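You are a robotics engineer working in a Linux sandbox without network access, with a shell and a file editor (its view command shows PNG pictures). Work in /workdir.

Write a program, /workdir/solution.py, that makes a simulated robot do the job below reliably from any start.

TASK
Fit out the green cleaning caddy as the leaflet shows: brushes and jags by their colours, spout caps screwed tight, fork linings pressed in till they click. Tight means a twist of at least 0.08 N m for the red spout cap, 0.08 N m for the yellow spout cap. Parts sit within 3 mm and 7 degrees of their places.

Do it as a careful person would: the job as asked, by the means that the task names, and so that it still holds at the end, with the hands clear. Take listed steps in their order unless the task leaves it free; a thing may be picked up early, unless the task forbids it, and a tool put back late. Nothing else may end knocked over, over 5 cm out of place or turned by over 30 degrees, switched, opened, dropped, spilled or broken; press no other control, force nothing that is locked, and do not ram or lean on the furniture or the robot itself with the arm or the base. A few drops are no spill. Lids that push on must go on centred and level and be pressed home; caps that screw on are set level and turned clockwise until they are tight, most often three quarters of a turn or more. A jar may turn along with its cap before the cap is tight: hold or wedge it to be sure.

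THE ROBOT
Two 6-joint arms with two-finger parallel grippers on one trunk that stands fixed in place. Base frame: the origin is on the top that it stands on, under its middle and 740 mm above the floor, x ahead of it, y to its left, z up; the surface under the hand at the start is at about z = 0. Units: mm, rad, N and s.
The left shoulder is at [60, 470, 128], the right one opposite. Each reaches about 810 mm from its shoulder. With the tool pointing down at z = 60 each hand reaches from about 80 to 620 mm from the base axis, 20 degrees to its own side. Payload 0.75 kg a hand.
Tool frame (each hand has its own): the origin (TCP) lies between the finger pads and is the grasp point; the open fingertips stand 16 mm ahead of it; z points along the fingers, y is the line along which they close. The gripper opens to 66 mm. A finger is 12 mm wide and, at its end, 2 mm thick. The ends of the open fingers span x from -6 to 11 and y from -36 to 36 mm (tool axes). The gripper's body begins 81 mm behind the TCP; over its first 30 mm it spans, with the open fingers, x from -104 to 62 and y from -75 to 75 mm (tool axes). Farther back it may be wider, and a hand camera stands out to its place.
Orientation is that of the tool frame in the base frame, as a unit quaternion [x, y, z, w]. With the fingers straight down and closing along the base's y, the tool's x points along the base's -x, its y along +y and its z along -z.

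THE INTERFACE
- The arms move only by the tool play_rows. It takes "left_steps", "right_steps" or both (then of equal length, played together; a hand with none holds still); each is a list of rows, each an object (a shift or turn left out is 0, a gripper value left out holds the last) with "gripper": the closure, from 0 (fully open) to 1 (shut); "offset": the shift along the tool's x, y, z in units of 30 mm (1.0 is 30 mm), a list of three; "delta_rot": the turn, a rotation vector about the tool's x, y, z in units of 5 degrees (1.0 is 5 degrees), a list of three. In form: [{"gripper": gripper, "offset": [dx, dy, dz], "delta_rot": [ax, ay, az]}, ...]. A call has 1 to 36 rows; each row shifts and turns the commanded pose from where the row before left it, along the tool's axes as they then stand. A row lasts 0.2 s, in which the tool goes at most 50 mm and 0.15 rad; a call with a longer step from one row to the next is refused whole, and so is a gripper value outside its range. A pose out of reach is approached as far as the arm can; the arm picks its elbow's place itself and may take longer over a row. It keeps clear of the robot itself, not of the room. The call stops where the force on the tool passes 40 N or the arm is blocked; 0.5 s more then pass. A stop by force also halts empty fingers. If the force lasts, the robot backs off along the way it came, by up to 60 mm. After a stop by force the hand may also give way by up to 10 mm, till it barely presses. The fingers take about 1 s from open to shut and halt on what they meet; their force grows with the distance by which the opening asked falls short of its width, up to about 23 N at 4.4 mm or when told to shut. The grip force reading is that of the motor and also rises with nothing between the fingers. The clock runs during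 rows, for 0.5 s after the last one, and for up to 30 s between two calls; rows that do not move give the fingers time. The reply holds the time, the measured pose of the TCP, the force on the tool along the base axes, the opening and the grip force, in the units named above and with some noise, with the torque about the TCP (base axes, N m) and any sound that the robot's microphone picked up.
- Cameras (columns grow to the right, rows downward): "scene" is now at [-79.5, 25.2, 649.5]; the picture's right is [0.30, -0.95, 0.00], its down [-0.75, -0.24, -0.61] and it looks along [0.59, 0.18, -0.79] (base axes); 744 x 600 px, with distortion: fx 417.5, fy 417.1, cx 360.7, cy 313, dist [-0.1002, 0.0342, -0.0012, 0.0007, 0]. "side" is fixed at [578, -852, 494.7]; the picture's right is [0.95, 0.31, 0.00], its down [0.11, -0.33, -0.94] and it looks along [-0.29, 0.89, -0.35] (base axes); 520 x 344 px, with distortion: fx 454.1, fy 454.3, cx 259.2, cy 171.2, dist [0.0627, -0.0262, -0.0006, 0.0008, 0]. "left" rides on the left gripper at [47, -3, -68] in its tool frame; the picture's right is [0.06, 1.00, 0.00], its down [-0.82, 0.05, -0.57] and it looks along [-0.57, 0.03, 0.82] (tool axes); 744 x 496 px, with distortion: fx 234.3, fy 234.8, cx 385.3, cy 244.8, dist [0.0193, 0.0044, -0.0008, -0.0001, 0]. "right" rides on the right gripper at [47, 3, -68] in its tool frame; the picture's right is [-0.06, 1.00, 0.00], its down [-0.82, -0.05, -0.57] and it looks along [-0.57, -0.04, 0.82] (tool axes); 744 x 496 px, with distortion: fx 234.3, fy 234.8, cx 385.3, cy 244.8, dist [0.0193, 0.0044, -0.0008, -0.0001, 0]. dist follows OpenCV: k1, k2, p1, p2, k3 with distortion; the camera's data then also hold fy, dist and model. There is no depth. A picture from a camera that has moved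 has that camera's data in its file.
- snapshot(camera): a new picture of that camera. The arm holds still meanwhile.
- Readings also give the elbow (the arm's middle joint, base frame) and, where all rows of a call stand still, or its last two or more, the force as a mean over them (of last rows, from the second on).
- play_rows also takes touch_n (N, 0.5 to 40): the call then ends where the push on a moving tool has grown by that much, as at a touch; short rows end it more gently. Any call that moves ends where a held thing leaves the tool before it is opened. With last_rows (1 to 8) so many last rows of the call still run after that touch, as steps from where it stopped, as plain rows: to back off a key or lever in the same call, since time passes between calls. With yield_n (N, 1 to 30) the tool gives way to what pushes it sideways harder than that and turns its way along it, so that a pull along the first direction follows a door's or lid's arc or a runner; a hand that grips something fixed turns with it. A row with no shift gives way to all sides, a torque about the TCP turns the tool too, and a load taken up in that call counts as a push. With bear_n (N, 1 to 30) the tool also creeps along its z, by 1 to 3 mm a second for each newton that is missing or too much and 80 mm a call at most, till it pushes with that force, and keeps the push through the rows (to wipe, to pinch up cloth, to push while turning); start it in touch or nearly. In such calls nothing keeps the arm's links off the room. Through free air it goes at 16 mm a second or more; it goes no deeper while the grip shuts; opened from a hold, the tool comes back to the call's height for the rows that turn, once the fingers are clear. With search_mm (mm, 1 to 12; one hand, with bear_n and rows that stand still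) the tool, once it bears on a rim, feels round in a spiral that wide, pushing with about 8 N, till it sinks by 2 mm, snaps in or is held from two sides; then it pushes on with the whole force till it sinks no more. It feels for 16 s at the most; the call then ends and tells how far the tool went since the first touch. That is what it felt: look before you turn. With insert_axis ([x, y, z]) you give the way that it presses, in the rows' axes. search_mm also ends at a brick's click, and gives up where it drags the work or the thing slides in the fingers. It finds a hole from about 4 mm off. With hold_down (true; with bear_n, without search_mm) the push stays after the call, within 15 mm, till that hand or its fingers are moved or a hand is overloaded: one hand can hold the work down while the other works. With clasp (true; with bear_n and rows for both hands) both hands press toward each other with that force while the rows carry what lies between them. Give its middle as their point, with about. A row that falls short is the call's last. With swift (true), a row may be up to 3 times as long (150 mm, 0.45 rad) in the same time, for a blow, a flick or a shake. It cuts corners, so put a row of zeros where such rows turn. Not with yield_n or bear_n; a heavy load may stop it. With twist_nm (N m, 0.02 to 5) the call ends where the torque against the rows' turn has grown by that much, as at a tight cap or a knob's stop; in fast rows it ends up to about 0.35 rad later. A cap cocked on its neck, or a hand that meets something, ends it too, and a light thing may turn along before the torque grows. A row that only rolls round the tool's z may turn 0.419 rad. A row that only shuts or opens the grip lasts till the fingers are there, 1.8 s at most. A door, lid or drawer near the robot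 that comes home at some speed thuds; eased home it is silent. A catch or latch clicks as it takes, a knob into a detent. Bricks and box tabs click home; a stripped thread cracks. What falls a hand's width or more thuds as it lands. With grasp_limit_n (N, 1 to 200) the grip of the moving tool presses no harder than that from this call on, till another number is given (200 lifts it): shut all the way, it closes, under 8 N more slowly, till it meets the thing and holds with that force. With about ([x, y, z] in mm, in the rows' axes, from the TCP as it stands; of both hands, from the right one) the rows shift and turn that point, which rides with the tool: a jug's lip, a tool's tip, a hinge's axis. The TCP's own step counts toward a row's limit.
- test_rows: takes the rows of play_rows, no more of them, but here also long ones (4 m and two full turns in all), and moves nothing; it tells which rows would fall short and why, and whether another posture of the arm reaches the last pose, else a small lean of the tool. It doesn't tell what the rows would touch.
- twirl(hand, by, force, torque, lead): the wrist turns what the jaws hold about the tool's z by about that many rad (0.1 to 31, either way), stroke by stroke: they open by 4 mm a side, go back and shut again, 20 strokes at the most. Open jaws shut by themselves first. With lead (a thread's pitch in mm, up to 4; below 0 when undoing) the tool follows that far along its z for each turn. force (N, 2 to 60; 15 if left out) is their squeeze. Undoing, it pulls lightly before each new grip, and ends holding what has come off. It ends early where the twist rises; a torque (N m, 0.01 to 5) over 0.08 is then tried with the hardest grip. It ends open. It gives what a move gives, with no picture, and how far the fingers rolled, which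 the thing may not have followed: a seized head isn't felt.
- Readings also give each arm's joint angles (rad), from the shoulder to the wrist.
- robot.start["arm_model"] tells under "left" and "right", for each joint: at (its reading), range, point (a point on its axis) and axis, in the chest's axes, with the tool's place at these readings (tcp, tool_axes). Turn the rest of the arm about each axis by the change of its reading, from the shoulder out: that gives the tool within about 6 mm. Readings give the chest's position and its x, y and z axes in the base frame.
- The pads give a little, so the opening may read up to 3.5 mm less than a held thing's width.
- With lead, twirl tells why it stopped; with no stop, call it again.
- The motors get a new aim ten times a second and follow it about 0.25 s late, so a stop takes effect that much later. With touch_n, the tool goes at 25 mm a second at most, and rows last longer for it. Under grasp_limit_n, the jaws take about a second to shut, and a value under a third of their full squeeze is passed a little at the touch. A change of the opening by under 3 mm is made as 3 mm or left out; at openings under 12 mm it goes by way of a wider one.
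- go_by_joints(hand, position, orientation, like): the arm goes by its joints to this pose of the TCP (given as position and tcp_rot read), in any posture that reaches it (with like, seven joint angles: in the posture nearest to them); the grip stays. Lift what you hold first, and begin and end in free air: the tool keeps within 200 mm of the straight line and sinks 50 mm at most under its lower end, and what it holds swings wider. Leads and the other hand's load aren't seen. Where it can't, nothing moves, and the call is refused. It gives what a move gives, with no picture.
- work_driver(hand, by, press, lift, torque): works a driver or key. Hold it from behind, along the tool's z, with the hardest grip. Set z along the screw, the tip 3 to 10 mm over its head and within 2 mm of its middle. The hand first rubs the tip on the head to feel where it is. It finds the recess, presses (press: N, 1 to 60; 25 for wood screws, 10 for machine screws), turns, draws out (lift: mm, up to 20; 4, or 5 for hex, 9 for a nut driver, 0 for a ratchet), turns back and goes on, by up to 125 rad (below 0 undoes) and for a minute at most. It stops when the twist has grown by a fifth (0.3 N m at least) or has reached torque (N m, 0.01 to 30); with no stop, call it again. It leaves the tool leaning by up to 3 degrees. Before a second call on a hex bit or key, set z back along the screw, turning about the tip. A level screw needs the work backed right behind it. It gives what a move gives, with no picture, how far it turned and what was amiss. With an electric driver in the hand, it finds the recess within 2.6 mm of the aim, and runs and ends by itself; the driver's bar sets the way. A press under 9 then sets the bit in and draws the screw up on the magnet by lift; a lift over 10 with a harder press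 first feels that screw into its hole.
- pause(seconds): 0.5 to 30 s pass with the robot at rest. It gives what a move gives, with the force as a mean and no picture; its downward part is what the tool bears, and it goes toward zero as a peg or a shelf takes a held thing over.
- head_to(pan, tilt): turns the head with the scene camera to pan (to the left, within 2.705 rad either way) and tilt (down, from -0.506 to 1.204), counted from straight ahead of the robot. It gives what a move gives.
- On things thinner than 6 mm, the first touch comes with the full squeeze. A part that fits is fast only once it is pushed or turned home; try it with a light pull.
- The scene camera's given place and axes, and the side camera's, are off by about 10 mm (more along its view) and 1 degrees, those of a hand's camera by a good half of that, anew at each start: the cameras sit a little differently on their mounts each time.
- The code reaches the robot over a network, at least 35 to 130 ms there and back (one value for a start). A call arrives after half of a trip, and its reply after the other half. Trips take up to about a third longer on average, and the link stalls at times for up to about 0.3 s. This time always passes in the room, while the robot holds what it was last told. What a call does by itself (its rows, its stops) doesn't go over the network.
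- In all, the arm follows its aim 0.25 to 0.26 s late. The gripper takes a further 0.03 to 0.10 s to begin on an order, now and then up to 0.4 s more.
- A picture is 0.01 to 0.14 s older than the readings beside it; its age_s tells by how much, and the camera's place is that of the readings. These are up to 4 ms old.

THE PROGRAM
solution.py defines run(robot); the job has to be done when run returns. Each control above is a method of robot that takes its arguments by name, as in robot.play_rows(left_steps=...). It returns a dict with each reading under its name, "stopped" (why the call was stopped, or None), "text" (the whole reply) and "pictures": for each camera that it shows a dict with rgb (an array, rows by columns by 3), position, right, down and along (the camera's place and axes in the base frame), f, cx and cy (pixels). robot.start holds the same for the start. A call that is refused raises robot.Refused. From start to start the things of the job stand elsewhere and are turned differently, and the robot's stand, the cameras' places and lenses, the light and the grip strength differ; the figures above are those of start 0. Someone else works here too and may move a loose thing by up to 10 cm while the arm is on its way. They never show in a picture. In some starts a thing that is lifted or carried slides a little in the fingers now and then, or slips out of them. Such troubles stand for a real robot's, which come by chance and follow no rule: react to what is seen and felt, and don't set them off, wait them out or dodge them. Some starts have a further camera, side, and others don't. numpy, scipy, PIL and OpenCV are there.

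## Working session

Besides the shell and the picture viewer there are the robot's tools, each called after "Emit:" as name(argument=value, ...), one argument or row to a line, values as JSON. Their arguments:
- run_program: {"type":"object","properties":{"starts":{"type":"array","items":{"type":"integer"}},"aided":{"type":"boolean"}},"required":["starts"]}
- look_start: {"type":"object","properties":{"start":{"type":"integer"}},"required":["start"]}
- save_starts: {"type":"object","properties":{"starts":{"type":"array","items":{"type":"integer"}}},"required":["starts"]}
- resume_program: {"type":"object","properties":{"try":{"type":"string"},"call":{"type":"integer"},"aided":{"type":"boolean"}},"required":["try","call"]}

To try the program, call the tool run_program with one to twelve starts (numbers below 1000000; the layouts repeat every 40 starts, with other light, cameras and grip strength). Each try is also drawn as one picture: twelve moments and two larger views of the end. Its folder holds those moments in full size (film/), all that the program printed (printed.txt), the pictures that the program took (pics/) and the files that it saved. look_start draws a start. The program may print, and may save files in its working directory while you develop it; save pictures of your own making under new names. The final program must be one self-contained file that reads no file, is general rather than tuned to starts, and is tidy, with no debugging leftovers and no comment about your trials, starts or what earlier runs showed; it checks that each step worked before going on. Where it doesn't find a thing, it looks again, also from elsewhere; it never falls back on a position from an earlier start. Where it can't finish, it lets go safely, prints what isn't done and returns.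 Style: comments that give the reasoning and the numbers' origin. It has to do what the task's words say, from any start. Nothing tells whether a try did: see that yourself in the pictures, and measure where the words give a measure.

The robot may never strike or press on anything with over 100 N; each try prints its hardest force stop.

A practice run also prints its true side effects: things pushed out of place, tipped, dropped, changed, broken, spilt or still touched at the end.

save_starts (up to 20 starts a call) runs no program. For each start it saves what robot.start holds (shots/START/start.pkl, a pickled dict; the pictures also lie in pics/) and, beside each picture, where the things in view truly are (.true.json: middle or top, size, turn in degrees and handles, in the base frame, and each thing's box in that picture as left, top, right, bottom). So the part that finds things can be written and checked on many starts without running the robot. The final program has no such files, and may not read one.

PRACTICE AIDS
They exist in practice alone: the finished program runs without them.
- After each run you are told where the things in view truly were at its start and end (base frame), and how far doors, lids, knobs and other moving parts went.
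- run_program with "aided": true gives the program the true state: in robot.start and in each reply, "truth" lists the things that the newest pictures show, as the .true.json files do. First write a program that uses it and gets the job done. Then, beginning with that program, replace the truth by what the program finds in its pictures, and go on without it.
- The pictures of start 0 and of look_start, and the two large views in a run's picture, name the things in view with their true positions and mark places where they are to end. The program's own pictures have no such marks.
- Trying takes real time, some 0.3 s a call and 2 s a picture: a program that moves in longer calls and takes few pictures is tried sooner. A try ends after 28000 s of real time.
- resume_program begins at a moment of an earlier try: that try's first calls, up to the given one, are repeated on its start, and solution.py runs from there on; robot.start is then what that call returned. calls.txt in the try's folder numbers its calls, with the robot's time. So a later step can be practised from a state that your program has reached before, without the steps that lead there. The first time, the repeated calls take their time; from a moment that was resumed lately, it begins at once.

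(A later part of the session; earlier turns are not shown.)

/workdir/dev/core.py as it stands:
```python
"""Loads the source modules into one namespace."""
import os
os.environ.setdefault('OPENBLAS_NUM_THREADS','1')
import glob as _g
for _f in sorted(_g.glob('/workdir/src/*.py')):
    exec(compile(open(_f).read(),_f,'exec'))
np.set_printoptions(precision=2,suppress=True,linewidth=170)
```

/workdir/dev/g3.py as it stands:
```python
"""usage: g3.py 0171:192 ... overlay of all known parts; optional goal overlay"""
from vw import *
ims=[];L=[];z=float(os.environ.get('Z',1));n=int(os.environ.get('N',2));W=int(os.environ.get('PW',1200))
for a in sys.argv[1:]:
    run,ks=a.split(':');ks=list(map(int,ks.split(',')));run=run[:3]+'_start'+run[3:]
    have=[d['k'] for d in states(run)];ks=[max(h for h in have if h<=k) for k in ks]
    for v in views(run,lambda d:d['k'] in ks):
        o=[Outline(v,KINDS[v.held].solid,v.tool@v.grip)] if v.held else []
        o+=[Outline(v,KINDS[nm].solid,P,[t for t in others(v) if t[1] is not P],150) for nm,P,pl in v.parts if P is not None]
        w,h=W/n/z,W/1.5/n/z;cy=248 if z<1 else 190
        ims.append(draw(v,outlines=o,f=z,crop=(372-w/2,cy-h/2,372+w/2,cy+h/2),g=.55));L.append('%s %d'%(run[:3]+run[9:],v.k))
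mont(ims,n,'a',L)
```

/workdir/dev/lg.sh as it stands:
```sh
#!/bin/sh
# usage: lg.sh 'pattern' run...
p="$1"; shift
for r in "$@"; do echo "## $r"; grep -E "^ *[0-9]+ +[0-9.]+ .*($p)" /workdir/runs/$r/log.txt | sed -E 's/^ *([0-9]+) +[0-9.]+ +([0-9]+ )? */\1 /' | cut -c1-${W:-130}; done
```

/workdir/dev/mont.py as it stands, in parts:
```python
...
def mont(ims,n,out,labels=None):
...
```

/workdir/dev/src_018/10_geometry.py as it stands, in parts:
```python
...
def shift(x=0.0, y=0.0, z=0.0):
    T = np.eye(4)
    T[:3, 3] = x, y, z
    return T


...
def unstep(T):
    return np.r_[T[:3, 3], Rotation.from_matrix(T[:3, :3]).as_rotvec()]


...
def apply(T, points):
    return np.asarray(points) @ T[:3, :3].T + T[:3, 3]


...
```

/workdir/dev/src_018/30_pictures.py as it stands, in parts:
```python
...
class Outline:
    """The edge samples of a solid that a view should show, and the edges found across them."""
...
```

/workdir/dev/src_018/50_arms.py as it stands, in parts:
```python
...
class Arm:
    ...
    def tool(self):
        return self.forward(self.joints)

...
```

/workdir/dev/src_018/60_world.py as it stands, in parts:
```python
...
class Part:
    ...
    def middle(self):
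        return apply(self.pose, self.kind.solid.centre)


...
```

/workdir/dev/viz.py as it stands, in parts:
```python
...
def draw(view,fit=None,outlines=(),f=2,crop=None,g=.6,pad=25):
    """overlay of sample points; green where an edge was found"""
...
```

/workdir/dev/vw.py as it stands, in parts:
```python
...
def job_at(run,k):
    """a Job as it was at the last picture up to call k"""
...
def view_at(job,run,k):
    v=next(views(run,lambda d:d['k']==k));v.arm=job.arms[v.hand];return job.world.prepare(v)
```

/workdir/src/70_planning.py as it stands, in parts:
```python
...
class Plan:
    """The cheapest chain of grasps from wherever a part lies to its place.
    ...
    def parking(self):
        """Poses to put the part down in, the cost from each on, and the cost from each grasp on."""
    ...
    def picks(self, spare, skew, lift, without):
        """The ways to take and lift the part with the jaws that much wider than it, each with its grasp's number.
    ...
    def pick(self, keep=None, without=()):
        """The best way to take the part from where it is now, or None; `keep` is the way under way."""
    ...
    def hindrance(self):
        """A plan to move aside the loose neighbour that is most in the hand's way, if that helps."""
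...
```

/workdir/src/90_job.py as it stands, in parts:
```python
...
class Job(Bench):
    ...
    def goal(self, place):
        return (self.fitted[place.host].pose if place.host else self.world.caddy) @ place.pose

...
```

```bash
cd /workdir/dev; W=110 ./lg.sh 'feel|down|host|grip |trim|inspect|released' 019_start83 | awk '$1>=472 && $1<=512' | cut -c1-100; W=110 ./lg.sh 'feel|down|host|grip |trim|inspect|released|twirl' 019_start83 | awk '$1>=824 && $1<=870' | cut -c1-110; grep -n "def cap_shape" -A10 ../src/45_models.py;  grep -n "def bottle_shape" -A14 ../src/45_models.py
```

```text
475 trim 0.99 173 [ 0.96 -0.41  0.56] [ 0.3   0.1  -0.06] 0.01
475 grip 0.71 0.72 [1.0 0.1 -0.0 | 0.3 0.1 -0.5] [1.3 -0.0 -0.4 | 0.2 0.8 -0.6]
475 host 0.78 163 [-0.6  -0.31 -0.22] [ 0.27 -0.61  0.17]
479 feel r0.0 level 7.7 [-0.26 -0.07  7.68] [1.  0.5 1.1]
480 feel r0.0 level 5.1 [-0.43 -0.03  6.19] [ 0.9 -0.5  2.1]
481 feel r0.0 level 3.4 [-0.43 -0.07  6.2 ] [ 0.9 -0.4  4.4]
482 feel r1.0 level 3.6 [-0.7  -0.28  6.11] [ 3.4 -0.8  4.3]
483 feel r1.4 level 3.7 [-0.02 -0.02  6.38] [-2.4  0.5  1.6]
484 feel r1.8 level 2.6 [-0.83  0.55  6.34] [ 3.6 -1.5  0.3]
485 feel r2.2 level 1.0 [ 0.77 -1.63  6.09] [-2.6  1.   5.4]
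486 feel r2.6 level 1.6 [-1.48  1.61  6.5 ] [ 2.1 -0.3  1.3]
487 feel r3.0 level 0.4 [ 1.31 -1.12  6.08] [-1.6  0.5  5.7]
488 feel r3.4 level 1.2 [-1.72  0.84  6.51] [ 2.5 -1.1  3.1]
489 feel r3.8 level 0.7 [1.43 0.23 6.21] [-2.7  0.9  4.7]
490 feel r4.2 level 1.1 [-0.88  0.86  6.2 ] [ 3.  -0.4  2.7]
491 feel r4.6 level 0.5 [ 1.56 -0.7   6.05] [-1.2  0.9  5.8]
492 feel r5.0 level 1.3 [-1.68  1.67  6.31] [0.7 0.9 3. ]
492 down False [-1.7 1.7 6.3 | -0.8 -0.6 -0.0] [0.7 0.9 3. ]
495 trim 1.00 173 [ 0.7  -0.29  0.35] [ 0.3   0.03 -0.02] -0.00
495 grip 0.75 0.74 [1.0 0.1 -0.1 | 0.2 0.3 -0.4] [1.2 0.1 -0.1 | 0.0 0.8 -0.7]
495 host 0.76 163 [-0.13 -0.06 -0.33] [ 0.24 -0.1  -0.22]
500 feel r0.0 level 8.1 [-0.69  0.7   8.3 ] [-0.9  0.2  1.2]
501 feel r0.0 level 5.6 [-0.18  0.44  7.02] [-1.4  1.6  0.5]
502 feel r1.0 level 4.1 [-0.08  0.15  6.76] [ 3.4 -0.8  2.9]
503 feel r1.4 level 3.6 [ 0.66 -0.71  6.67] [-2.2  1.5  4.2]
504 feel r1.8 level 3.6 [-0.26  0.26  6.68] [ 3.5 -1.1  2.4]
505 feel r2.2 level 2.9 [ 1.27 -0.76  6.56] [-2.4  1.   5.5]
506 feel r2.6 level 3.6 [-0.72 -0.16  7.01] [ 2.5 -0.6  0.9]
507 feel r3.0 level 2.2 [ 1.53 -2.4   6.68] [-1.8  1.7  4.6]
508 feel r3.4 level 2.5 [-1.22  0.03  6.94] [ 2.8 -1.4  2.3]
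509 feel r3.8 level 1.7 [ 0.87 -1.06  6.72] [-1.8  0.1  5.9]
510 feel r4.2 level 2.6 [-1.25  1.5   6.81] [ 3.7 -0.6  3.4]
511 feel r4.6 level 2.3 [ 2.02 -0.84  6.95] [-2.6 -0.2  4.3]
512 feel r5.0 level 2.4 [-1.54  1.12  6.9 ] [ 2.7 -0.4  3. ]
512 down False [-1.5 1.1 6.9 | -0.8 -0.5 -0.0] [ 2.7 -0.4  3. ]
824 feel r5.0 level 4.1 [-3.57  0.44  8.  ] [-1.7  2.8  4.6]
824 down False [-3.6 0.4 8.0 | -0.6 -0.5 -0.0] [-1.7  2.8  4.6]
826 trim 0.99 295 [ 0.47 -0.36  0.11] [-0.03  0.07  0.03] 0.10
826 grip 0.76 0.76 [-0.1 0.0 -0.1 | -0.3 -0.1 0.1] [-0.2 0.0 -0.4 | -0.1 5.3 0.2]
826 host 0.86 85 [-0.24 -0.03  0.05] [0.05 0.05 0.03]
829 feel r0.0 level 7.8 [1.15 0.78 7.75] [ 0.7 -1.5  2.5]
830 feel r0.0 level 6.4 [0.32 1.24 6.5 ] [ 1.3 -1.1  1.4]
831 feel r1.0 level 5.3 [0.17 0.95 5.93] [-0.4  0.5 -1.2]
832 feel r1.4 level 2.9 [ 1.   -0.8   3.49] [ 0.  -0.8  0.3]
833 feel r0.0 level -0.4 [2.38 0.1  0.91] [0.  3.  4.9]
834 feel r1.0 level -0.0 [2.3  0.23 0.92] [2.1 0.  1.2]
835 feel r1.4 level -1.3 [ 3.   -0.07  0.74] [-0.7  2.4  3.2]
836 feel r1.8 level -1.6 [1.41 1.38 1.1 ] [-0.5  1.2 -1.7]
837 feel r2.2 level -4.2 [2.96 0.   0.64] [-0.5  2.3  8.7]
838 feel r2.6 level -2.2 [1.94 1.29 0.62] [0.8 2.8 1.6]
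839 feel r3.0 level -3.3 [2.7  0.03 0.73] [ 2.1 -1.2  5.9]
840 feel r3.4 level -2.4 [1.71 1.83 0.69] [-0.5  3.4  2.9]
841 feel r3.8 level -2.9 [2.88 0.41 0.76] [ 2.1 -3.4  2.7]
842 feel r4.2 level -3.5 [1.76 1.62 0.58] [-0.3  2.6  6. ]
843 feel r4.6 level -2.6 [3.4  0.68 0.64] [ 2.9 -2.2  2.4]
844 feel r5.0 level -3.3 [1.55 1.93 0.6 ] [0.2 3.6 4. ]
844 down True [1.6 1.9 0.6 | -0.6 -0.6 -0.0] [0.2 3.6 4. ]
846 released [-0.4 -0.5 -0.3 | 0.2 -0.1 0.0]
849 trim 0.99 308 [ 0.14 -0.22  0.12] [-0.05  0.05  0.04] 0.06
849 inspect 0.90 [1.4 1.0 0.7 | -0.5 1.2 -3.7] (279.9,138.7,110.2 t0.5 a19 y-168.9)
853 trim 0.99 337 [ 0.16 -0.2  -0.04] [-0.06  0.02 -0.02] 0.03
853 host 0.66 49 [ 0.68  0.78 -0.06] [-0.4   0.33  0.02]
857 twirl 4.99 3 [2.7 -0.1 -0.4 | -0.2 0.2 -105.3] [0.01, 0.02, -0.01] 41.1 
864 twirl 4.99 3 [3.8 1.7 -0.5 | -0.6 -0.3 -105.8] [-0.06, -0.02, 0.02] 40.5 
870 STOP twirl the twist at the wrist rose to the torque asked for
870 twirl 3.04 4 [0.9 -0.9 -1.1 | -0.7 -0.2 3.2] [-0.05, -0.05, -0.03] 41.5 
55:def cap_shape(colour):
56-    return Solid([lathe([(13.45, 0), (13.45, 17.4)], colour), lathe([(7, 17.4), (3.9, 23)], colour, sides=16),
57-                  lathe([(3.9, 23), (1.95, 40)], colour, sides=12)], [Mark(ring(11, 0), -EZ)])
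58-
59-
60-def rod_shape(colour, neck, neck_top, head, head_top, tip, metal):
61-    """A jag or a brush: a stem, a coloured collar, a neck and a head."""
62-    return Solid([lathe([(2.3, 0), (2.3, 14)], "brass", sides=12), lathe([(4.5, 14), (4.5, 25.7)], colour, sides=16),
63-                  lathe([(neck, 25.7), (neck, neck_top)], "brass", sides=8),
64-                  lathe([(head, neck_top), (head, head_top), (0.5, tip)], metal, sides=16)], spacing=1.5)
65-
43:def bottle_shape(colour, half, shoulder, top, label_half, bands):
44-    """A square bottle with the same bands (colour, from, to) on all four sides."""
45-    marks = [Mark(ring(7.8, top), EZ)]
46-    for quarter in range(4):
47-        R = rot_z(quarter * np.pi / 2)
48-        for band, low, high in bands:
49-            corners = [(half, -label_half, low), (half, label_half, low), (half, label_half, high), (half, -label_half, high)]
50-            marks.append(Mark(apply(R, corners), R[:3, 0], band))
51-    return Solid([box((-half, half), (-half, half), (0, shoulder), colour, bevel=3.2),
52-                  lathe([(9.7, shoulder - 1), (9.7, top)], colour)], marks, rounded=True)
53-
54-
55-def cap_shape(colour):
56-    return Solid([lathe([(13.45, 0), (13.45, 17.4)], colour), lathe([(7, 17.4), (3.9, 23)], colour, sides=16),
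57-                  lathe([(3.9, 23), (1.95, 40)], colour, sides=12)], [Mark(ring(11, 0), -EZ)])
```

```bash
cd /workdir/dev; Z=2.2 N=3 PW=1400 python3 g3.py 01983:478,496,580,780,1340 01993:598 01981:588,685 019118:602
```

```text
(no output)
```

View /workdir/pics/a.png

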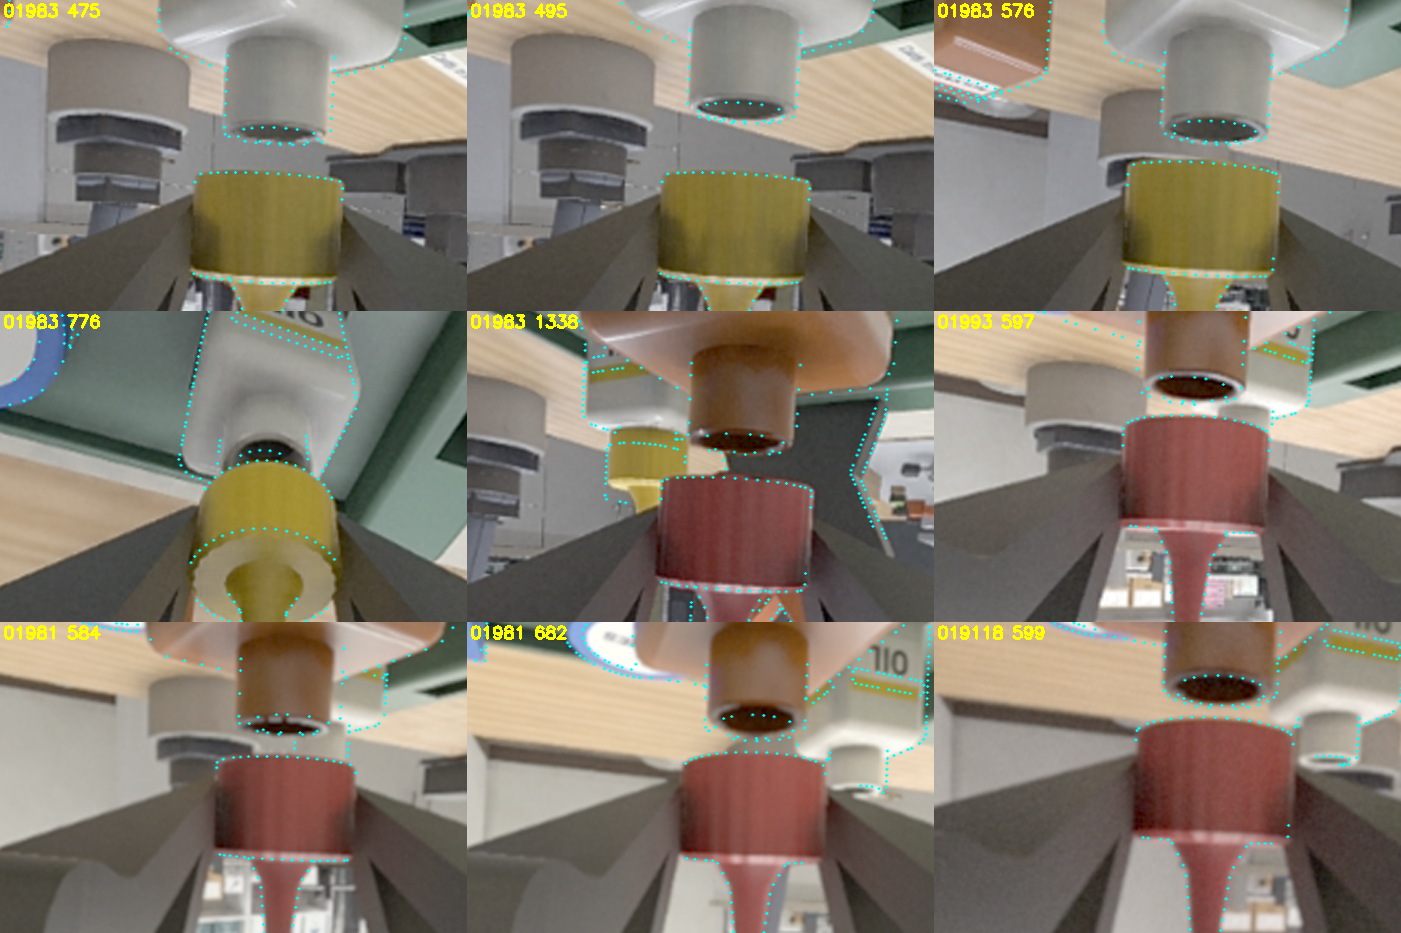

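```bash
cd /workdir/dev; W=120 ./lg.sh 'feel|down|host|grip |click|released|SETB|confirm|carry|pick' 019_start80 | awk '$1>=1015 && $1<=1085' | cut -c1-115| awk '!/feel/ || NR%2==0'; W=120 ./lg.sh 'feel|down|host|grip |click|released|SETB|confirm|carry|pick' 019_start85 | awk '$1>=1020 && $1<=1065' | cut -c1-115 | awk '!/feel/ || NR%2==0'
```

```text
1017 confirm fork lining 0.89 (309.9,545.4,32.6 t0.4 a-171 y0.6) err 0.9,0.4,-1.4 t0
1020 carry True (308.2,23.4,120.1 t0.0 a0 y179.5) (305.8,23.4,143.5 t0.2 a0 y179.5)
1023 grip 0.63 0.73 [0.1 0.1 -0.6 | 0.2 1.0 -0.2] [-0.9 -0.2 4.3 | 0.5 2.7 0.1]
1023 host 0.90 39 [-0.37 -0.07 -0.09] [ 0.16  0.08 -0.05]
1028 feel r0.0 level 29.8 [-0.22 -0.36 29.99] [-0.2  0.1 -0.5]
1030 feel r0.0 level 24.2 [-0.54  0.07 21.64] [ 3.6 -7.3  1.7]
1032 feel r1.0 level 20.4 [-0.4   0.24 19.91] [-0.7  2.2 -1. ]
1034 feel r0.0 level 14.3 [-0.46 -0.23 15.93] [-0.4  0.4  1.3]
1036 feel r0.0 level 9.7 [-0.74  0.14  9.75] [ 2.5 -3.4 -1.2]
1038 feel r0.0 level 4.6 [-0.64  0.05  5.73] [ 1.  -3.1  4.2]
1039 down True [-0.5 0.1 3.7 | 0.1 0.1 -0.0] [ 3.4 -6.3  4.3]
1040 click 18 [ 1.  -2.9 16.2] 
1041 click 25 [-0.4 -1.4 26.3] 
1042 click 30 [-2.6 -0.8 31.9] 
1044 released [-0.0 -0.0 -0.2 | -0.0 0.1 0.1]
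1047 confirm fork lining 0.00 none
1047 SETBACK the right lining does not sit in its place
1051 pick fork lining right 9.4 (308.2,-78.9,32.8 t0.3 a81 y-90.4) (0, 0, 21) 66.0 skew0
1057 confirm fork lining 0.94 (311.6,-71.2,23.7 t89.6 a90 y150.5) err 0.6,-0.2,-1.3 t90
1057 pick fork lining right 8.3 (308.9,-79.5,33.7 t0.5 a60 y-90.3) (0, 0, 21) 66.0 skew0
1063 confirm fork lining 0.89 (311.5,-71.5,24.3 t89.9 a90 y71.1) err 0.5,-0.5,-0.7 t90
1067 carry False (291.3,-69.2,24.5 t90.0 a-30 y176.6) (308.0,-78.9,34.5 t0.6 a-29 y150.0)
1071 grip 0.82 0.82 [1.1 -0.2 2.3 | -0.0 -0.3 0.4] [1.0 -0.2 2.6 | -0.0 -0.2 0.5]
1077 released [0.2 -0.0 0.1 | 0.1 0.0 0.0]
1080 confirm fork lining 0.93 (313.1,-78.5,23.5 t89.8 a-29 y16.4) err -0.9,0.5,-1.5 t90
1080 pick fork lining right 5.6 (314.3,-85.3,32.7 t45.2 a150 y150.4) (0, 0, 21) 66.0 skew0
1084 confirm fork lining 0.96 (312.9,-78.1,24.0 t89.7 a-29 y99.5) err -1.1,0.9,-1.0 t90
1084 pick fork lining right 4.5 (314.3,-85.0,33.3 t45.4 a150 y150.3) (0, 0, 21) 66.0 skew0
1020 grip 0.61 0.73 [-0.7 -0.1 0.0 | -0.2 0.4 0.6] [-2.3 0.5 7.1 | -0.8 2.6 0.1]
1020 host 0.95 42 [ 0.01 -0.71 -0.22] [ 0.02  0.11 -0.11]
1025 feel r0.0 level 33.5 [-0.18  0.15 31.94] [ 1.9 -3.1 -0.4]
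1027 feel r0.0 level 28.1 [-2.11  0.28 24.86] [ 0.5 -1.1  1.5]
1029 feel r1.0 level 23.2 [-2.23 -0.47 18.39] [ 3.4 -5.4  1.1]
1031 feel r1.0 level 18.9 [-2.85 -1.42 18.2 ] [-2.1  2.4 -2. ]
1033 feel r1.8 level 14.6 [-3.47  0.23 12.56] [-0.4  1.7 -0.4]
1035 feel r0.0 level 9.0 [-3.57  0.69  8.74] [ 0.5 -1.  -0.2]
1037 feel r0.0 level 6.3 [-3.1  -1.24  6.95] [ 1.1 -0.4 -2.2]
1039 feel r0.0 level 0.0 [-3.37 -2.12  1.72] [-1.7  3.6  5.3]
1040 down True [-2.7 -2.1 1.6 | 0.1 -0.1 0.0] [ 3.1 -4.9  4.4]
1041 click 18 [ 0.2 -1.7 15.7] 
1042 click 25 [-0.7 -0.5 25.8] 
1043 click 30 [-2.3 -0.3 32.5] 
1045 released [0.2 -0.2 -0.8 | -0.3 0.1 -0.1]
1048 confirm fork lining 0.00 none
1048 SETBACK the right lining does not sit in its place
1052 pick fork lining right 9.3 (297.6,-91.5,33.3 t0.3 a68 y-103.3) (0, 0, 21) 66.0 skew0
1058 confirm fork lining 0.92 (303.8,-85.2,23.6 t89.3 a76 y141.8) err 0.8,-0.2,-1.4 t90
1058 pick fork lining right 8.3 (301.6,-89.9,33.8 t1.0 a30 y-103.1) (0, 0, 21) 66.0 skew0
1064 confirm fork lining 0.91 (303.4,-85.3,23.6 t89.7 a76 y113.3) err 0.4,-0.3,-1.4 t90
```

```bash
cd /workdir/dev; cat > q2.py <<'E'
from p2 import *
job=job_at('019_start83',362);W=job.world
for p in W.parts:
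    if p.kind.name=='blue brush': p.place=job.PL['blue brush']
for part in [p for p in job.world.parts if 'solvent' in p.kind.name]:
    pl=job.PL['solvent bottle'];plan=Plan(W,job.arms,part,pl,job.goal(pl));pk=plan.pick();print(pk and pk.cost)
    print([(k,round(p.cost,1),plan.parking[2]['left'][k].round(1)) for k,p in plan.picks(22,0,18,())])
    print(plan.parking[1].round(0)); print(plan.hindrance())
E
python3 q2.py | sed 's/np.float64//g;s/array//g;s/np.int64//g'; W=200 ./lg.sh 'pick|carry|SHORT|SETB|shut|confirm' 019_start118 | awk '$1<=150' | cut -c1-170
```

```text
None
[((7), (0.1), (inf)), ((15), (0.5), (inf)), ((16), (0.3), (inf)), ((32), (1.7), (inf)), ((39), (0.6), (inf)), ((40), (0.4), (inf)), ((55), (1.1), (inf)), ((64), (1.3), (inf)), ((65), (1.2), (inf)), ((80), (2.2), (inf)), ((87), (1.3), (inf)), ((88), (1.1), (inf)), ((101), (3.1), (inf)), ((110), (3.3), (inf)), ((111), (3.2), (inf))]
[ 6.  5.  5.  5.  5.  9.  7.  7.  7.  7.  6.  9. inf inf inf inf inf inf inf inf inf inf inf inf inf 10.  9.  9.  9.  9.  5.  5.  5.  5.  5.  5. 11. 10.  8.  8.  7.  6.
 inf inf inf inf inf inf inf inf inf inf inf inf inf inf  9.  7.  7.  7.  4.  4.  4.  4.  5.  5.  9.  9.  8.  7.  7.  6. inf inf inf inf inf inf inf inf inf inf inf inf
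 inf inf inf  7.  8.  9.  4.  4.  4.  4.  4.  4.  9.  9.  8.  7.  8. 10. inf inf inf inf inf inf inf inf inf inf inf inf inf inf  7.  7.  8.  9.  4.  4.  4.  4.  4.  4.
  9. 11.  9.  9. 11. 11. 11. inf inf inf inf inf inf inf inf inf inf inf inf inf  9.  7.  8.  9.  9.  7.  5.  5.  9.  9.  9.  8.  7.  7.  6. inf inf inf inf inf inf inf
 inf inf inf inf inf inf inf 10. 11. 10.  9.  9.  9. 10.  9.  9. 12.  9.  9. 13.  9.  7.  6. inf inf inf inf inf inf inf inf inf inf inf inf inf inf 15. 11. 14. 13. 11.
 11. 11. 11. 11. 11. 13. 15. 14. 13. inf inf inf inf inf inf inf inf inf inf inf inf inf inf inf inf inf inf 13. 14. 20.]
None
## 019_start118
74 pick tip block left 1.6 (232.5,637.9,53.2 t0.1 a158 y-5.2) (0, 0, 32) 66.0 skew0
77 confirm tip block 0.97 (234.0,640.3,32.8 t0.5 a2 y84.9) err 0.0,0.3,0.8 t0
77 pick tip block left 0.6 (233.2,638.4,54.6 t0.2 a83 y-5.2) (0, 0, 32) 66.0 skew0
83 confirm tip block 0.96 (234.2,640.6,32.9 t0.4 a-63 y85.0) err 0.2,0.6,0.9 t0
84 shut 55.9 of 56.0 [-0.1 -0.5 -0.9 | -0.2 0.5 0.2]
86 carry True (273.3,363.2,22.0 t0.0 a0 y-0.2) (273.3,359.8,63.1 t0.2 a-90 y-90.2)
103 pick brass guide left 12.7 (169.7,87.4,19.1 t17.3 a172 y-7.4) (0, 0, 11) 41.6 skew0
107 confirm brass guide 0.88 (165.1,90.7,10.2 t88.0 a172 y172.3) err -0.9,-0.3,1.2 t90
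107 pick brass guide left 12.0 (169.0,88.0,18.3 t15.1 a171 y-8.0) (0, 0, 11) 41.6 skew0
113 confirm brass guide 0.85 (165.8,90.3,11.5 t89.6 a172 y172.2) err -0.2,-0.7,2.5 t90
116 shut 17.9 of 19.6 [0.1 -1.0 -0.5 | 0.4 1.4 0.1]
118 carry False (244.2,616.2,24.2 t78.0 a165 y-15.0) (237.8,617.9,32.1 t4.4 a165 y-15.0)
130 confirm brass guide 0.86 (234.1,621.5,22.3 t75.8 a165 y-14.7) err 0.1,0.5,2.3 t102
130 pick brass guide left 7.4 (227.1,620.6,31.0 t59.2 a-14 y-14.8) (0, 0, 11) 41.6 skew0
130 SETBACK there is no clear way
130 pick brass guide left 11.5 (219.6,622.6,30.5 t44.2 a-13 y165.2) (0, 0, 14) 41.6 skew0
131 SHORT left hand would fall short: row 26, 27, 28, 29, 30, 31 (row 26: the arm would meet the robot's body; short by 7.0 mm and 0.087 rad; no clear posture reaches the
131 SETBACK the arm can't go that way
131 pick brass guide left 11.5 (219.6,622.6,30.5 t44.2 a-13 y165.2) (0, 0, 14) 41.6 skew0
133 SHORT left hand would fall short: row 31, 32, 33 (row 31: the arm would meet the robot's body; short by 39.0 mm and 0.017 rad; no clear posture reaches the last pose 
133 SETBACK the arm can't go that way
133 pick brass guide left 11.5 (219.6,622.6,30.5 t44.2 a-13 y165.2) (0, 0, 14) 41.6 skew0
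135 SHORT left hand would fall short: row 32, 33, 34, 35, 36 (row 32: the arm would meet the robot's body; short by 5.0 mm and 0.017 rad; no clear posture reaches the las
135 SETBACK the arm can't go that way
135 pick brass guide left 11.5 (219.6,622.6,30.5 t44.2 a-13 y165.2) (0, 0, 14) 41.6 skew0
137 SHORT left hand would fall short: row 14, 15, 16, 17, 18, 19, 20, 21, 22, 23, 24, 25, 26, 27 (row 14: the arm would meet the robot's body; short by 3.0 mm and 0.035 r
137 SETBACK the arm can't go that way
137 pick brass guide left 11.5 (219.6,622.6,30.5 t44.2 a-13 y165.2) (0, 0, 14) 41.6 skew0
138 SETBACK there is no clear way
138 pick brass guide left 13.5 (227.3,621.2,31.1 t58.3 a-15 y-9.9) (0, 0, 11) 41.6 skew10
139 SHORT left hand would fall short: row 10, 11, 12, 13, 14, 15, 16, 17, 18, 19, 20, 21, 22, 23, 24, 25 (row 10: the arm would meet the robot's body; short by 9.0 mm and
139 SETBACK the arm can't go that way
139 pick brass guide left 13.5 (227.3,621.2,31.1 t58.3 a-15 y-9.9) (0, 0, 11) 41.6 skew10
141 SHORT left hand would fall short: row 18, 19, 20, 21, 22, 23, 24, 25, 26 (row 18: the arm would meet the robot's body; short by 11.0 mm and 0.07 rad; no clear posture
141 SETBACK the arm can't go that way
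141 pick brass guide left 14.0 (236.9,618.0,33.3 t1.2 a119 y-14.8) (0, 0, 11) 41.6 skew0
145 confirm brass guide 0.90 (234.3,621.6,22.6 t74.8 a165 y-14.5) err 0.3,0.6,2.6 t102
145 pick brass guide left 12.9 (236.7,618.0,34.4 t1.6 a48 y-14.7) (0, 0, 11) 41.6 skew0
```

```bash
cd /workdir/dev; W=130 ./lg.sh 'pick|carry|shut|confirm|grip |released|=====' 019_start80 | awk '$1>=985 && $1<=1024' | cut -c1-125;  W=130 ./lg.sh 'pick|carry|shut|confirm|grip |released|=====' 019_start85 | awk '$1>=990 && $1<=1021' | cut -c1-125; Z=1.3 N=3 PW=1400 python3 g3.py 01980:1017,1023,1047 01985:1014,1020,1048; grep -n "def lining_shape" -A12 ../src/45_models.py; grep -n "def fork_shape" -A8 ../src/45_models.py
```

```text
985 confirm fork lining 0.97 (455.2,579.8,32.3 t0.4 a-34 y-0.2) err 0.2,-0.2,-1.7 t0
985 pick fork lining left 3.0 (458.0,568.4,40.7 t15.2 a89 y-90.7) (0, 0, 21) 66.0 skew0
991 confirm fork lining 0.91 (455.3,579.7,33.1 t0.0 a28 y-0.1) err 0.3,-0.3,-0.9 t0
993 shut 46.8 of 50.2 [-0.0 1.6 0.3 | 0.3 -0.3 -0.2]
995 carry False (310.0,540.0,12.0 t0.0 a0 y-0.0) (310.0,535.9,42.2 t15.3 a90 y-90.0)
998 grip 0.82 0.91 [0.9 -0.1 1.5 | -0.1 0.6 -0.3] [-0.2 -0.2 3.8 | 0.1 0.4 -0.2]
1004 released [-0.1 0.3 0.2 | -0.2 0.0 0.3]
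1007 confirm fork lining 0.95 (309.1,545.4,32.3 t0.4 a-21 y0.3) err 0.1,0.4,-1.7 t0
1007 pick fork lining left 0.4 (314.6,540.8,34.7 t0.4 a158 y-0.2) (0, 0, 14) 47.0 skew0
1011 confirm fork lining 0.91 (309.0,545.6,32.9 t0.3 a-99 y0.5) err -0.0,0.6,-1.1 t0
1011 pick fork lining left -0.6 (314.6,540.9,35.0 t0.2 a74 y-0.1) (0, 0, 14) 47.0 skew0
1017 confirm fork lining 0.89 (309.9,545.4,32.6 t0.4 a-171 y0.6) err 0.9,0.4,-1.4 t0
1018 shut 23.4 of 25.0 [-0.6 0.3 -0.6 | 0.2 0.2 -0.0]
1020 carry True (308.2,23.4,120.1 t0.0 a0 y179.5) (305.8,23.4,143.5 t0.2 a0 y179.5)
1023 grip 0.63 0.73 [0.1 0.1 -0.6 | 0.2 1.0 -0.2] [-0.9 -0.2 4.3 | 0.5 2.7 0.1]
993 grip 0.64 0.75 [-0.6 -0.2 1.2 | 0.4 -1.3 -3.9] [0.2 -0.4 1.8 | 8.7 3.2 -0.0]
999 released [-0.0 -0.0 -0.1 | 0.0 0.0 -0.0]
1002 confirm fork lining 0.90 (295.5,541.5,34.1 t1.8 a-10 y-98.9) err -0.5,0.5,0.1 t0
1002 pick fork lining left 0.3 (293.6,537.3,36.5 t1.8 a169 y-98.9) (0, 0, 14) 47.0 skew0
1008 confirm fork lining 0.95 (294.6,540.2,32.1 t0.9 a-89 y-99.0) err -1.4,-0.8,-1.9 t0
1008 pick fork lining left -0.5 (292.7,535.9,34.4 t0.7 a127 y-98.9) (0, 0, 14) 47.0 skew0
1014 confirm fork lining 0.89 (295.2,541.7,33.4 t0.4 a-74 y-99.2) err -0.8,0.7,-0.6 t0
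1015 shut 23.4 of 25.0 [1.0 -0.6 -1.8 | -0.1 0.4 0.1]
1017 carry True (308.6,26.8,120.1 t0.0 a0 y-180.0) (304.4,26.8,142.3 t0.4 a0 y-180.0)
1020 grip 0.61 0.73 [-0.7 -0.1 0.0 | -0.2 0.4 0.6] [-2.3 0.5 7.1 | -0.8 2.6 0.1]
79:def lining_shape():
80-    pieces = []
81-    for side in (1, -1):
82-        half = [(0, 8.6), (25.1 * side, 8.6), (25.1 * side, 43.2), (19.1 * side, 43.2), (0, 19.1)]
83-        pieces += [prism(half, (-12.5, 12.5), "orange"), box((-25.1, 25.1), (9 * side, 12.5 * side), (0, 8.6), "orange")]
84-    return Solid(pieces)
85-
86-
87-def leaflet_shape(ys):
88-    return Solid([prism([(198, 0), (204, 0), (367, 266), (361, 266)], ys)])
89-
90-
91-CADDY = caddy_shape()
72:def fork_shape():
73-    def plate(*corners):
74-        return prism([(side * x, z) for x, z in corners for side in (1, -1)], (-8, 8), "black")
75-    horns = [box((25.9 * side, 42 * side), (-8, 8), (107.7, 140), "black") for side in (1, -1)]
76-    return Solid([plate((35, 0), (35, 45.5), (26.9, 70)), plate((26.9, 70), (42, 100), (42, 107.7))] + horns)
77-
78-
79-def lining_shape():
80-    pieces = []
```

View /workdir/pics/a.png

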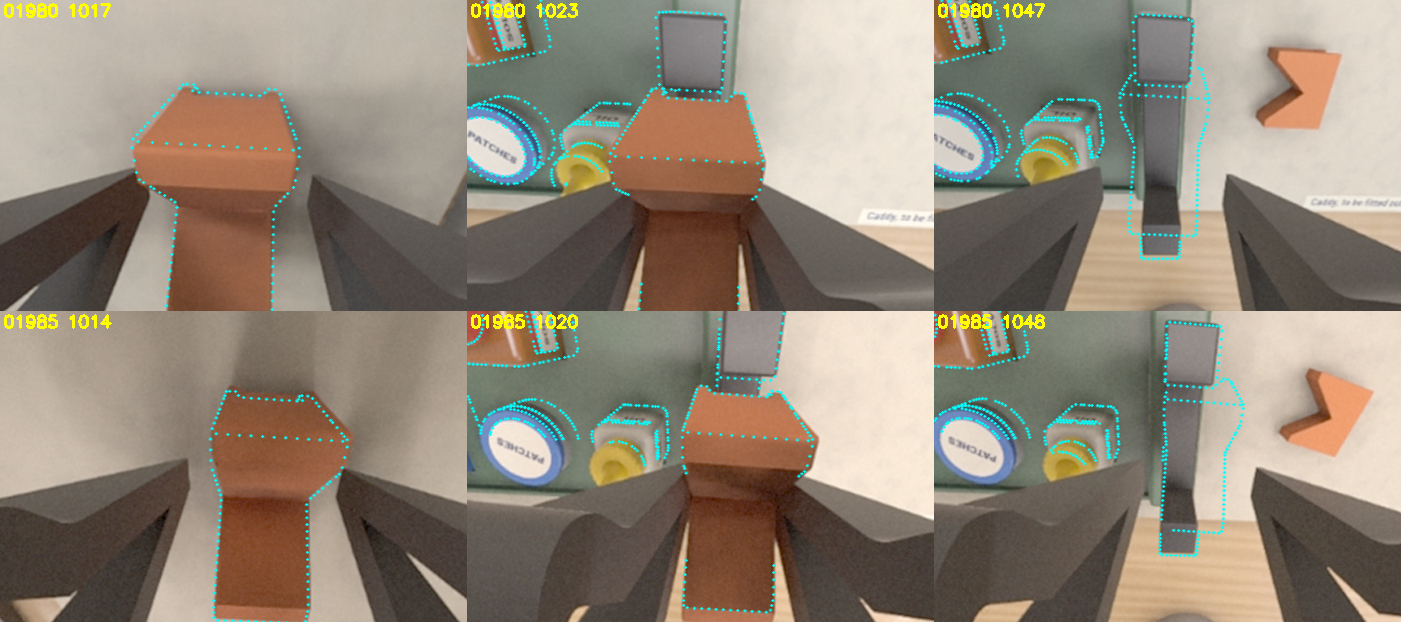

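```bash
cd /workdir/dev; for s in 93 118 80 81 82 83 84 85 86 87; do W=110 ./lg.sh '=====.*lining|carry|grip |down|click|shut' 019_start$s | awk '/##/{printf "\n%s",$2} /=====/{p=1} /shut/{sh=$3} /carry/{c=($3=="True")} p&&c&&/grip /{printf " | w%s %s/%s %s %s %s",sh,$3,$4,$12,$13,$14} p&&/down/{printf " dn%s",$6} p&&/click/{printf " c%s%s",$3,(/snap/?"!":"")}'; done; echo; cat > q4.py <<'E'
from vw import *
ims=[];L=[]
for run,k in (('019_start80',1023),('019_start85',1020)):
    prev=job_at(run,k-1);job=job_at(run,k);v=view_at(job,run,k);arm=job.arms['left']
    part=[p for p in prev.world.parts if p.kind.name=='fork lining' and p.pose is not None and p.middle[2]<60][0]
    g=inv(prev.arms['left'].tool)@part.pose;g=shift(0,-apply(g,(0,0,14))[1],0)@g
    for nm,G in(('before',g),('fit',arm.grip)):
        print(nm,unstep(G).round(2));ims.append(draw(v,outlines=[Outline(v,LINING.solid,v.tool@G)],f=1.6,crop=(190,60,570,400),g=.6));L.append(nm)
mont(ims,2,'a',L)
E
sed -i '1a from core import *' q4.py; python3 q4.py
```

```text
019_start93 | w23.3 0.74/0.81 [-0.5 -0.1 7.9 dn1.2 c18! | w23.3 0.58/0.75 [0.8 0.1 8.7 dn26.9 | w23.3 0.73/0.72 [-0.1 -0.0 -0.5 dn4.0 c18 c25!
019_start118 | w23.2 0.70/0.80 [-0.3 0.4 6.6 dn-5.4 c18! | w23.2 0.72/0.72 [-0.9 0.5 1.7 dn-0.9 c18!
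019_start80 | w23.4 0.68/0.80 [-0.9 -0.2 4.0 dn-2.7 c18! | w23.4 0.63/0.73 [-0.9 -0.2 4.3 dn3.7 c18 c25 c30 | w23.4 0.74/0.75 [-0.5 -0.1 0.9 dn-0.2 c18!
019_start81 | w23.5 0.56/0.86 [1.3 -0.1 7.0 dn0.5 c18! | w23.5 0.69/0.72 [1.2 -0.0 1.8 dn0.2 c18!
019_start82 | w23.4 0.61/0.78 [-1.6 0.2 5.5 dn-3.7 c18! | w23.4 0.54/0.68 [-1.5 -0.1 5.6 dn0.8 c18!
019_start83 | w23.3 0.72/0.77 [-0.3 0.3 5.9 dn0.3 c18! | w23.3 0.65/0.73 [-0.0 0.3 5.4 dn-4.5 c18 c25! | w42.8 0.53/0.53 [0.8 -0.0 1.6 dn-0.1 | w26.0 0.88/0.86 [2.1 -0.0 -0.6 dn6.8 | w26.0 0.90/0.90 [2.0 0.0 -0.5 dn7.8 | w26.0 0.86/0.89 [2.1 0.0 -0.6 dn7.2 | w26.0 0.89/0.90 [0.5 -0.1 -0.8 dn6.7 | w26.0 0.96/0.94 [1.2 0.1 -1.6 | w26.0 0.91/0.92 [2.3 0.2 0.5 dn6.5 | w26.0 0.84/0.89 [2.0 0.1 0.4 dn7.4 | w26.0 0.85/0.86 [0.3 -0.1 -0.4 dn6.8 | w26.0 0.83/0.84 [0.3 -0.1 -0.5 dn6.1 | w26.0 0.95/0.95 [0.5 -0.0 -0.7 | w25.8 0.88/0.92 [2.9 0.2 0.9 dn-0.7
019_start84 | w23.6 0.72/0.78 [-1.1 0.1 5.5 dn1.6 c18! | w23.6 0.71/0.76 [-0.7 0.1 5.4 dn7.1 | w23.6 0.74/0.74 [0.8 -0.0 -0.7 dn0.9 c18!
019_start85 | w23.4 0.88/0.87 [-0.1 0.3 -0.2 dn1.7 c18! | w23.4 0.61/0.73 [-2.3 0.5 7.1 dn1.6 c18 c25 c30 | w23.4 0.75/0.76 [-2.9 0.2 1.7 dn0.7 c18!
019_start86 | w23.2 0.75/0.81 [-0.0 0.5 5.5 dn0.7 c18! | w23.2 0.67/0.73 [0.2 0.5 5.0 dn1.7 c18!
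019_start87 | w23.5 0.71/0.72 [-1.9 0.1 4.7 dn1.3 c18! | w23.5 0.46/0.67 [-0.9 0.2 3.6 dn0.9 c18!
before [ 3.57 -0.03 24.06  0.   -3.14 -0.  ]
fit [ 2.11 -0.33 27.76  0.   -3.1  -0.01]
before [ 1.29  0.01 25.35 -0.01 -3.14  0.  ]
fit [ 2.25  0.65 29.25  0.   -3.1   0.02]
```

View /workdir/pics/a.png

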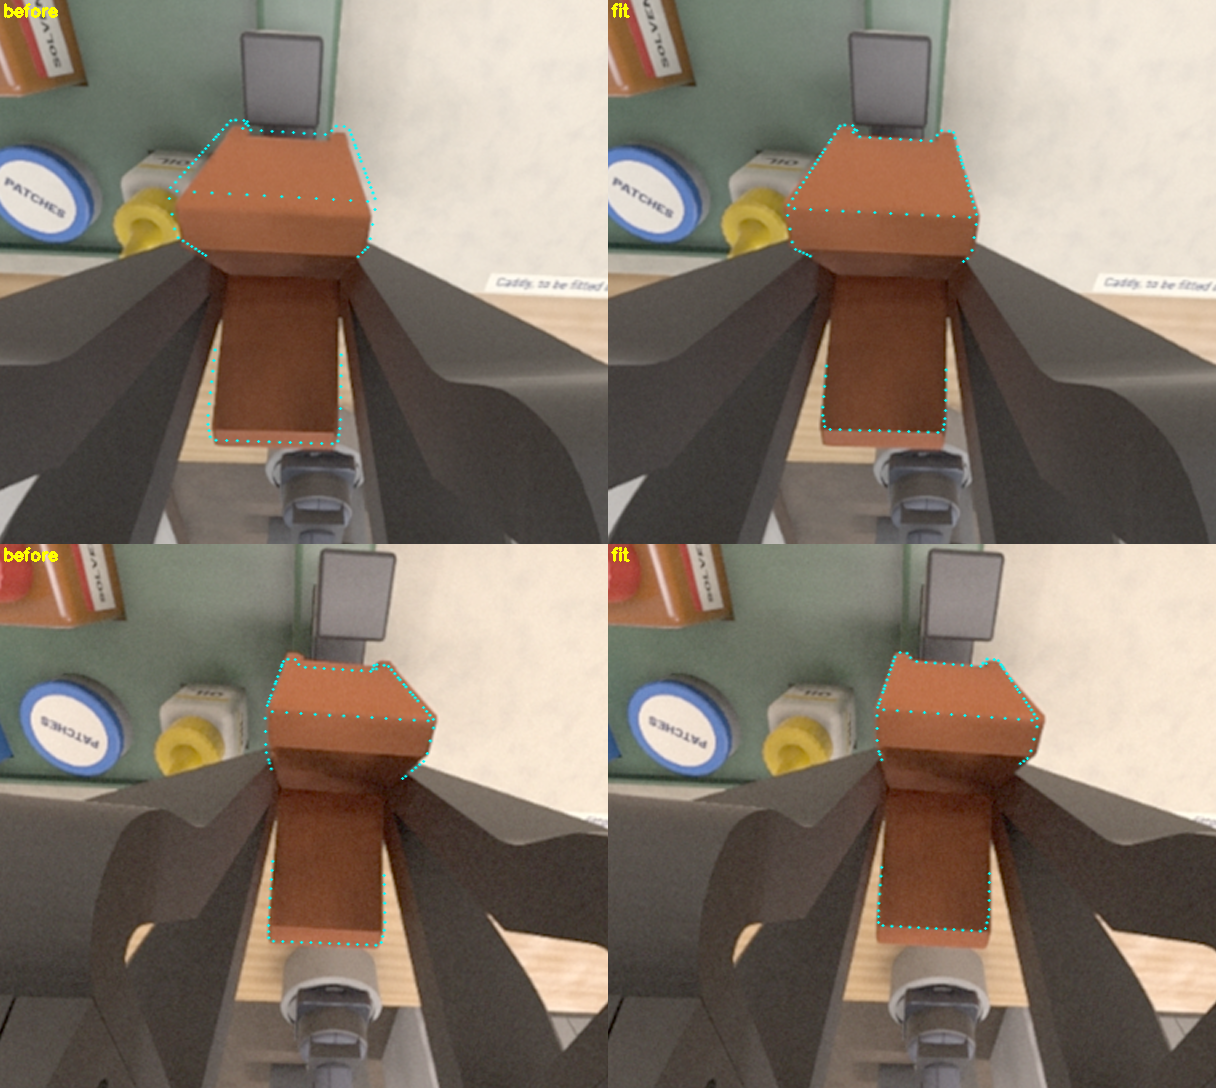

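```bash
cd /workdir/dev; sed -n '/^class Outline/,$p' ../src/30_pictures.py
```

```text
class Outline:
    """The edge samples of a solid that a view should show, and the edges found across them."""

    def __init__(self, view, solid, pose, others=(), limit=400):
        self.view = view
        shown = solid.seen_from(apply(inv(pose), view.eye))
        shown = shown[view.shows(apply(pose, solid.edges.points[shown]), others)]
        ends = [view.project(apply(pose, solid.edges.points[shown] + s * solid.edges.spans[shown])) for s in (-0.5, 0.5)]
        # Samples are thinned to an even pitch in the picture, 3 px at the closest.
        run = np.cumsum(np.minimum(np.linalg.norm(ends[1] - ends[0], axis=1), 8.0))
        pitch = max(3.0, run[-1] / limit) if len(run) else 1.0
        keep = np.diff(np.floor(run / pitch), prepend=0) > 0
        self.points = solid.edges.points[shown[keep]]
        self.uv = (ends[0] + ends[1])[keep] / 2
        self.along = unit((ends[1] - ends[0])[keep])
        self.across = self.along[:, ::-1] * (1, -1)
        outward = unit(solid.edges.face1 + solid.edges.face2)[shown[keep]]
        self.swelling = ((view.project(apply(pose, self.points + outward)) - self.uv) * self.across).sum(1)  # px per mm

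    def scan(self, reach):
        """Contrast across each sample, pixel by pixel out to reach, relative to the brightness."""
        self.offsets = np.arange(-reach, reach + 1.0)
        line = self.uv[:, None] + self.across[:, None] * np.arange(-reach - 1, reach + 2.0)[:, None]
        colours = np.mean([self.view.sample(line + s * self.along[:, None]) for s in (-1.5, -0.5, 0.5, 1.5)], 0)
        self.slope = np.linalg.norm(colours[:, 2:] - colours[:, :-2], axis=2)
        self.contrast = self.slope / (colours[:, 1:-1].mean(2) + 40)

    def peaks(self):
        """The edges along each scan: their offsets to a fraction of a pixel, and their weights."""
        left, middle, right = self.slope[:, :-2], self.slope[:, 1:-1], self.slope[:, 2:]
        is_peak = (middle > left) & (middle >= right)
        fraction = (right - left) / np.maximum(2 * (2 * middle - left - right), 1e-6)
        return self.offsets[1:-1] + np.where(is_peak, fraction, 0), is_peak * edge_weight(self.contrast[:, 1:-1])

    def best_shift(self, reach):
        """The shift in the picture that puts most samples on an edge."""
        self.scan(int(reach * 1.42) + 1)
        grid = np.array(list(itertools.product(range(-reach, reach + 1), repeat=2)))
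        columns = np.round(grid @ self.across.T - self.offsets[0]).astype(int)
        support = edge_weight(self.contrast)[np.arange(len(self.uv)), columns].mean(1)
        return grid[np.argmax(support * (1 - 0.1 * (grid ** 2).sum(1) / reach ** 2))]

    def misses(self, pose):
        """How far each sample lies across its scan when the solid has this pose."""
        return ((self.view.project(apply(pose, self.points)) - self.uv) * self.across).sum(1)


class Patches:
    """Points of a solid's surface that a view should show, with their colours and weights."""

    def __init__(self, view, solid, pose, others=(), stride=1, slip=0):
        points, normals, colours = (values[::stride] for values in solid.skin)
        eye = apply(inv(pose), view.eye)
        facing = (unit(eye - points) * normals).sum(1)
        shown = np.flatnonzero(facing > 0.2)
        shown = shown[~solid.hides(eye, points[shown], -0.3)]
        clear = view.shows(apply(pose, points[shown]), others)
        self.share = clear.mean() if len(clear) else 0.0  # of what it turns toward the camera
        shown = shown[clear]
        self.uv, self.colours = view.project(apply(pose, points[shown])) + slip, colours[shown]
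        # A small patch of its own colour, a collar or a stripe, says more than its area.
        self.weights = facing[shown] / np.sqrt(np.bincount(self.colours, facing[shown])[self.colours])
        self.weights /= max(self.weights.sum(), 1e-9)
        self.suits = view.in_colour(self.uv, self.colours)
        self.support = self.suits @ self.weights


def edge_weight(contrast):
    """Grain reaches a contrast of about 0.04; from 0.3 on an edge is beyond doubt."""
    return np.sqrt(np.clip((contrast - 0.04) / 0.26, 0, 1))


class Fit:
    """The pose place(x) of a solid that best explains the edges in some views.

    `spread` is the expected size of each parameter, and `search` is how many pixels the first
    guess may be off. The first view counts as exact; each other one may be off by a pixel or two,
    the less the more alike the arm's postures were.
    The solid may also look a little stouter or slimmer than it is drawn here. One edge sample
    scatters by 0.3 px, but neighbours err together, so `noise` is more where the guess is good.
    """

    SIZE_SLACK = 0.2  # mm

    def __init__(self, views, solid, place, spread, others=(), search=0, reaches=(6, 4, 3), limit=400, noise=0.5):
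        self.place, self.free, self.noise = place, len(spread), noise
        slacks = [min(2, 0.5 + 4 * np.abs(view.q - views[0].q).max()) if view.arm is views[0].arm else 2 for view in views[1:]]
        self.spread = np.r_[spread, self.SIZE_SLACK, np.repeat(slacks, 2)]
        self.x = np.zeros(len(self.spread))
        self.information = np.zeros((len(self.x), len(self.x)))
        for reach in ([0] if search else []) + list(reaches):
            outlines = [Outline(view, solid, self.pose, others, limit) for view in views]
            self.outlines = {k: outline for k, outline in enumerate(outlines) if len(outline.uv) >= 6}
            if not self.outlines:
                self.support, self.count = 0.0, 0
                break
            if reach == 0:
                wanted = np.concatenate([o.across @ o.best_shift(search) for o in self.outlines.values()])
                self._solve(wanted[:, None], np.ones((len(wanted), 1)), [np.inf] * 2, 0.05)
                continue
            for outline in self.outlines.values():
                outline.scan(reach + 1)
            offsets, weights = map(np.vstack, zip(*(outline.peaks() for outline in self.outlines.values())))
            self._solve(offsets, weights, np.geomspace(reach * 0.7, max(0.6, reach * 0.2), 4), 1.0)

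    @property
    def pose(self):
        return self.place(self.x[:self.free])

    @property
    def covariance(self):
        return np.linalg.inv(self.information + np.diag(self.spread ** -2.0))[:self.free, :self.free]

    @property
    def slips(self):
        return np.r_[0, 0, self.x[self.free + 1:]].reshape(-1, 2)

    def _misses(self, x):
        pose, swell, slips = self.place(x[:self.free]), x[self.free], np.r_[0, 0, x[self.free + 1:]].reshape(-1, 2)
        return np.concatenate([outline.misses(pose) + outline.swelling * swell + outline.across @ slips[k]
                               for k, outline in self.outlines.items()])

    def _solve(self, offsets, weights, scales, trust):
        """Gauss-Newton steps; each sample follows the likeliest edge within a shrinking scale."""
        now = self._misses(self.x)
        slopes = np.array([(self._misses(self.x + d) - now) / d.sum() for d in np.diag(self.spread * 0.01)]).T
        rows, prior = np.arange(len(now)), np.diag(self.spread ** -2.0)
        for scale in scales:
            likely = weights * np.exp(-0.5 * ((offsets - now[:, None]) / scale) ** 2)
            choice = likely.argmax(1)
            weight = likely[rows, choice] * trust / self.noise ** 2
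            self.information = slopes.T @ (slopes * weight[:, None])
            pull = slopes.T @ (weight * (offsets[rows, choice] - now)) - prior @ self.x
            change = np.linalg.solve(self.information + prior, pull)
            self.x, now = self.x + change, now + slopes @ change
        self.hits = (weights * (np.abs(offsets - now[:, None]) < 1.0)).max(1)
        self.support, self.count = self.hits.mean(), len(now)


def fit_freely(views, solid, pose, spread, others=(), about=(0, 0, 0), **options):
    """Fits shifts along and turns about the base axes; the turns go round the solid's point `about`."""
    pivot, back = pose @ shift(*about), inv(shift(*about))
    return Fit(views, solid, lambda x: nudged(pivot, x) @ back, spread, others, **options)
```

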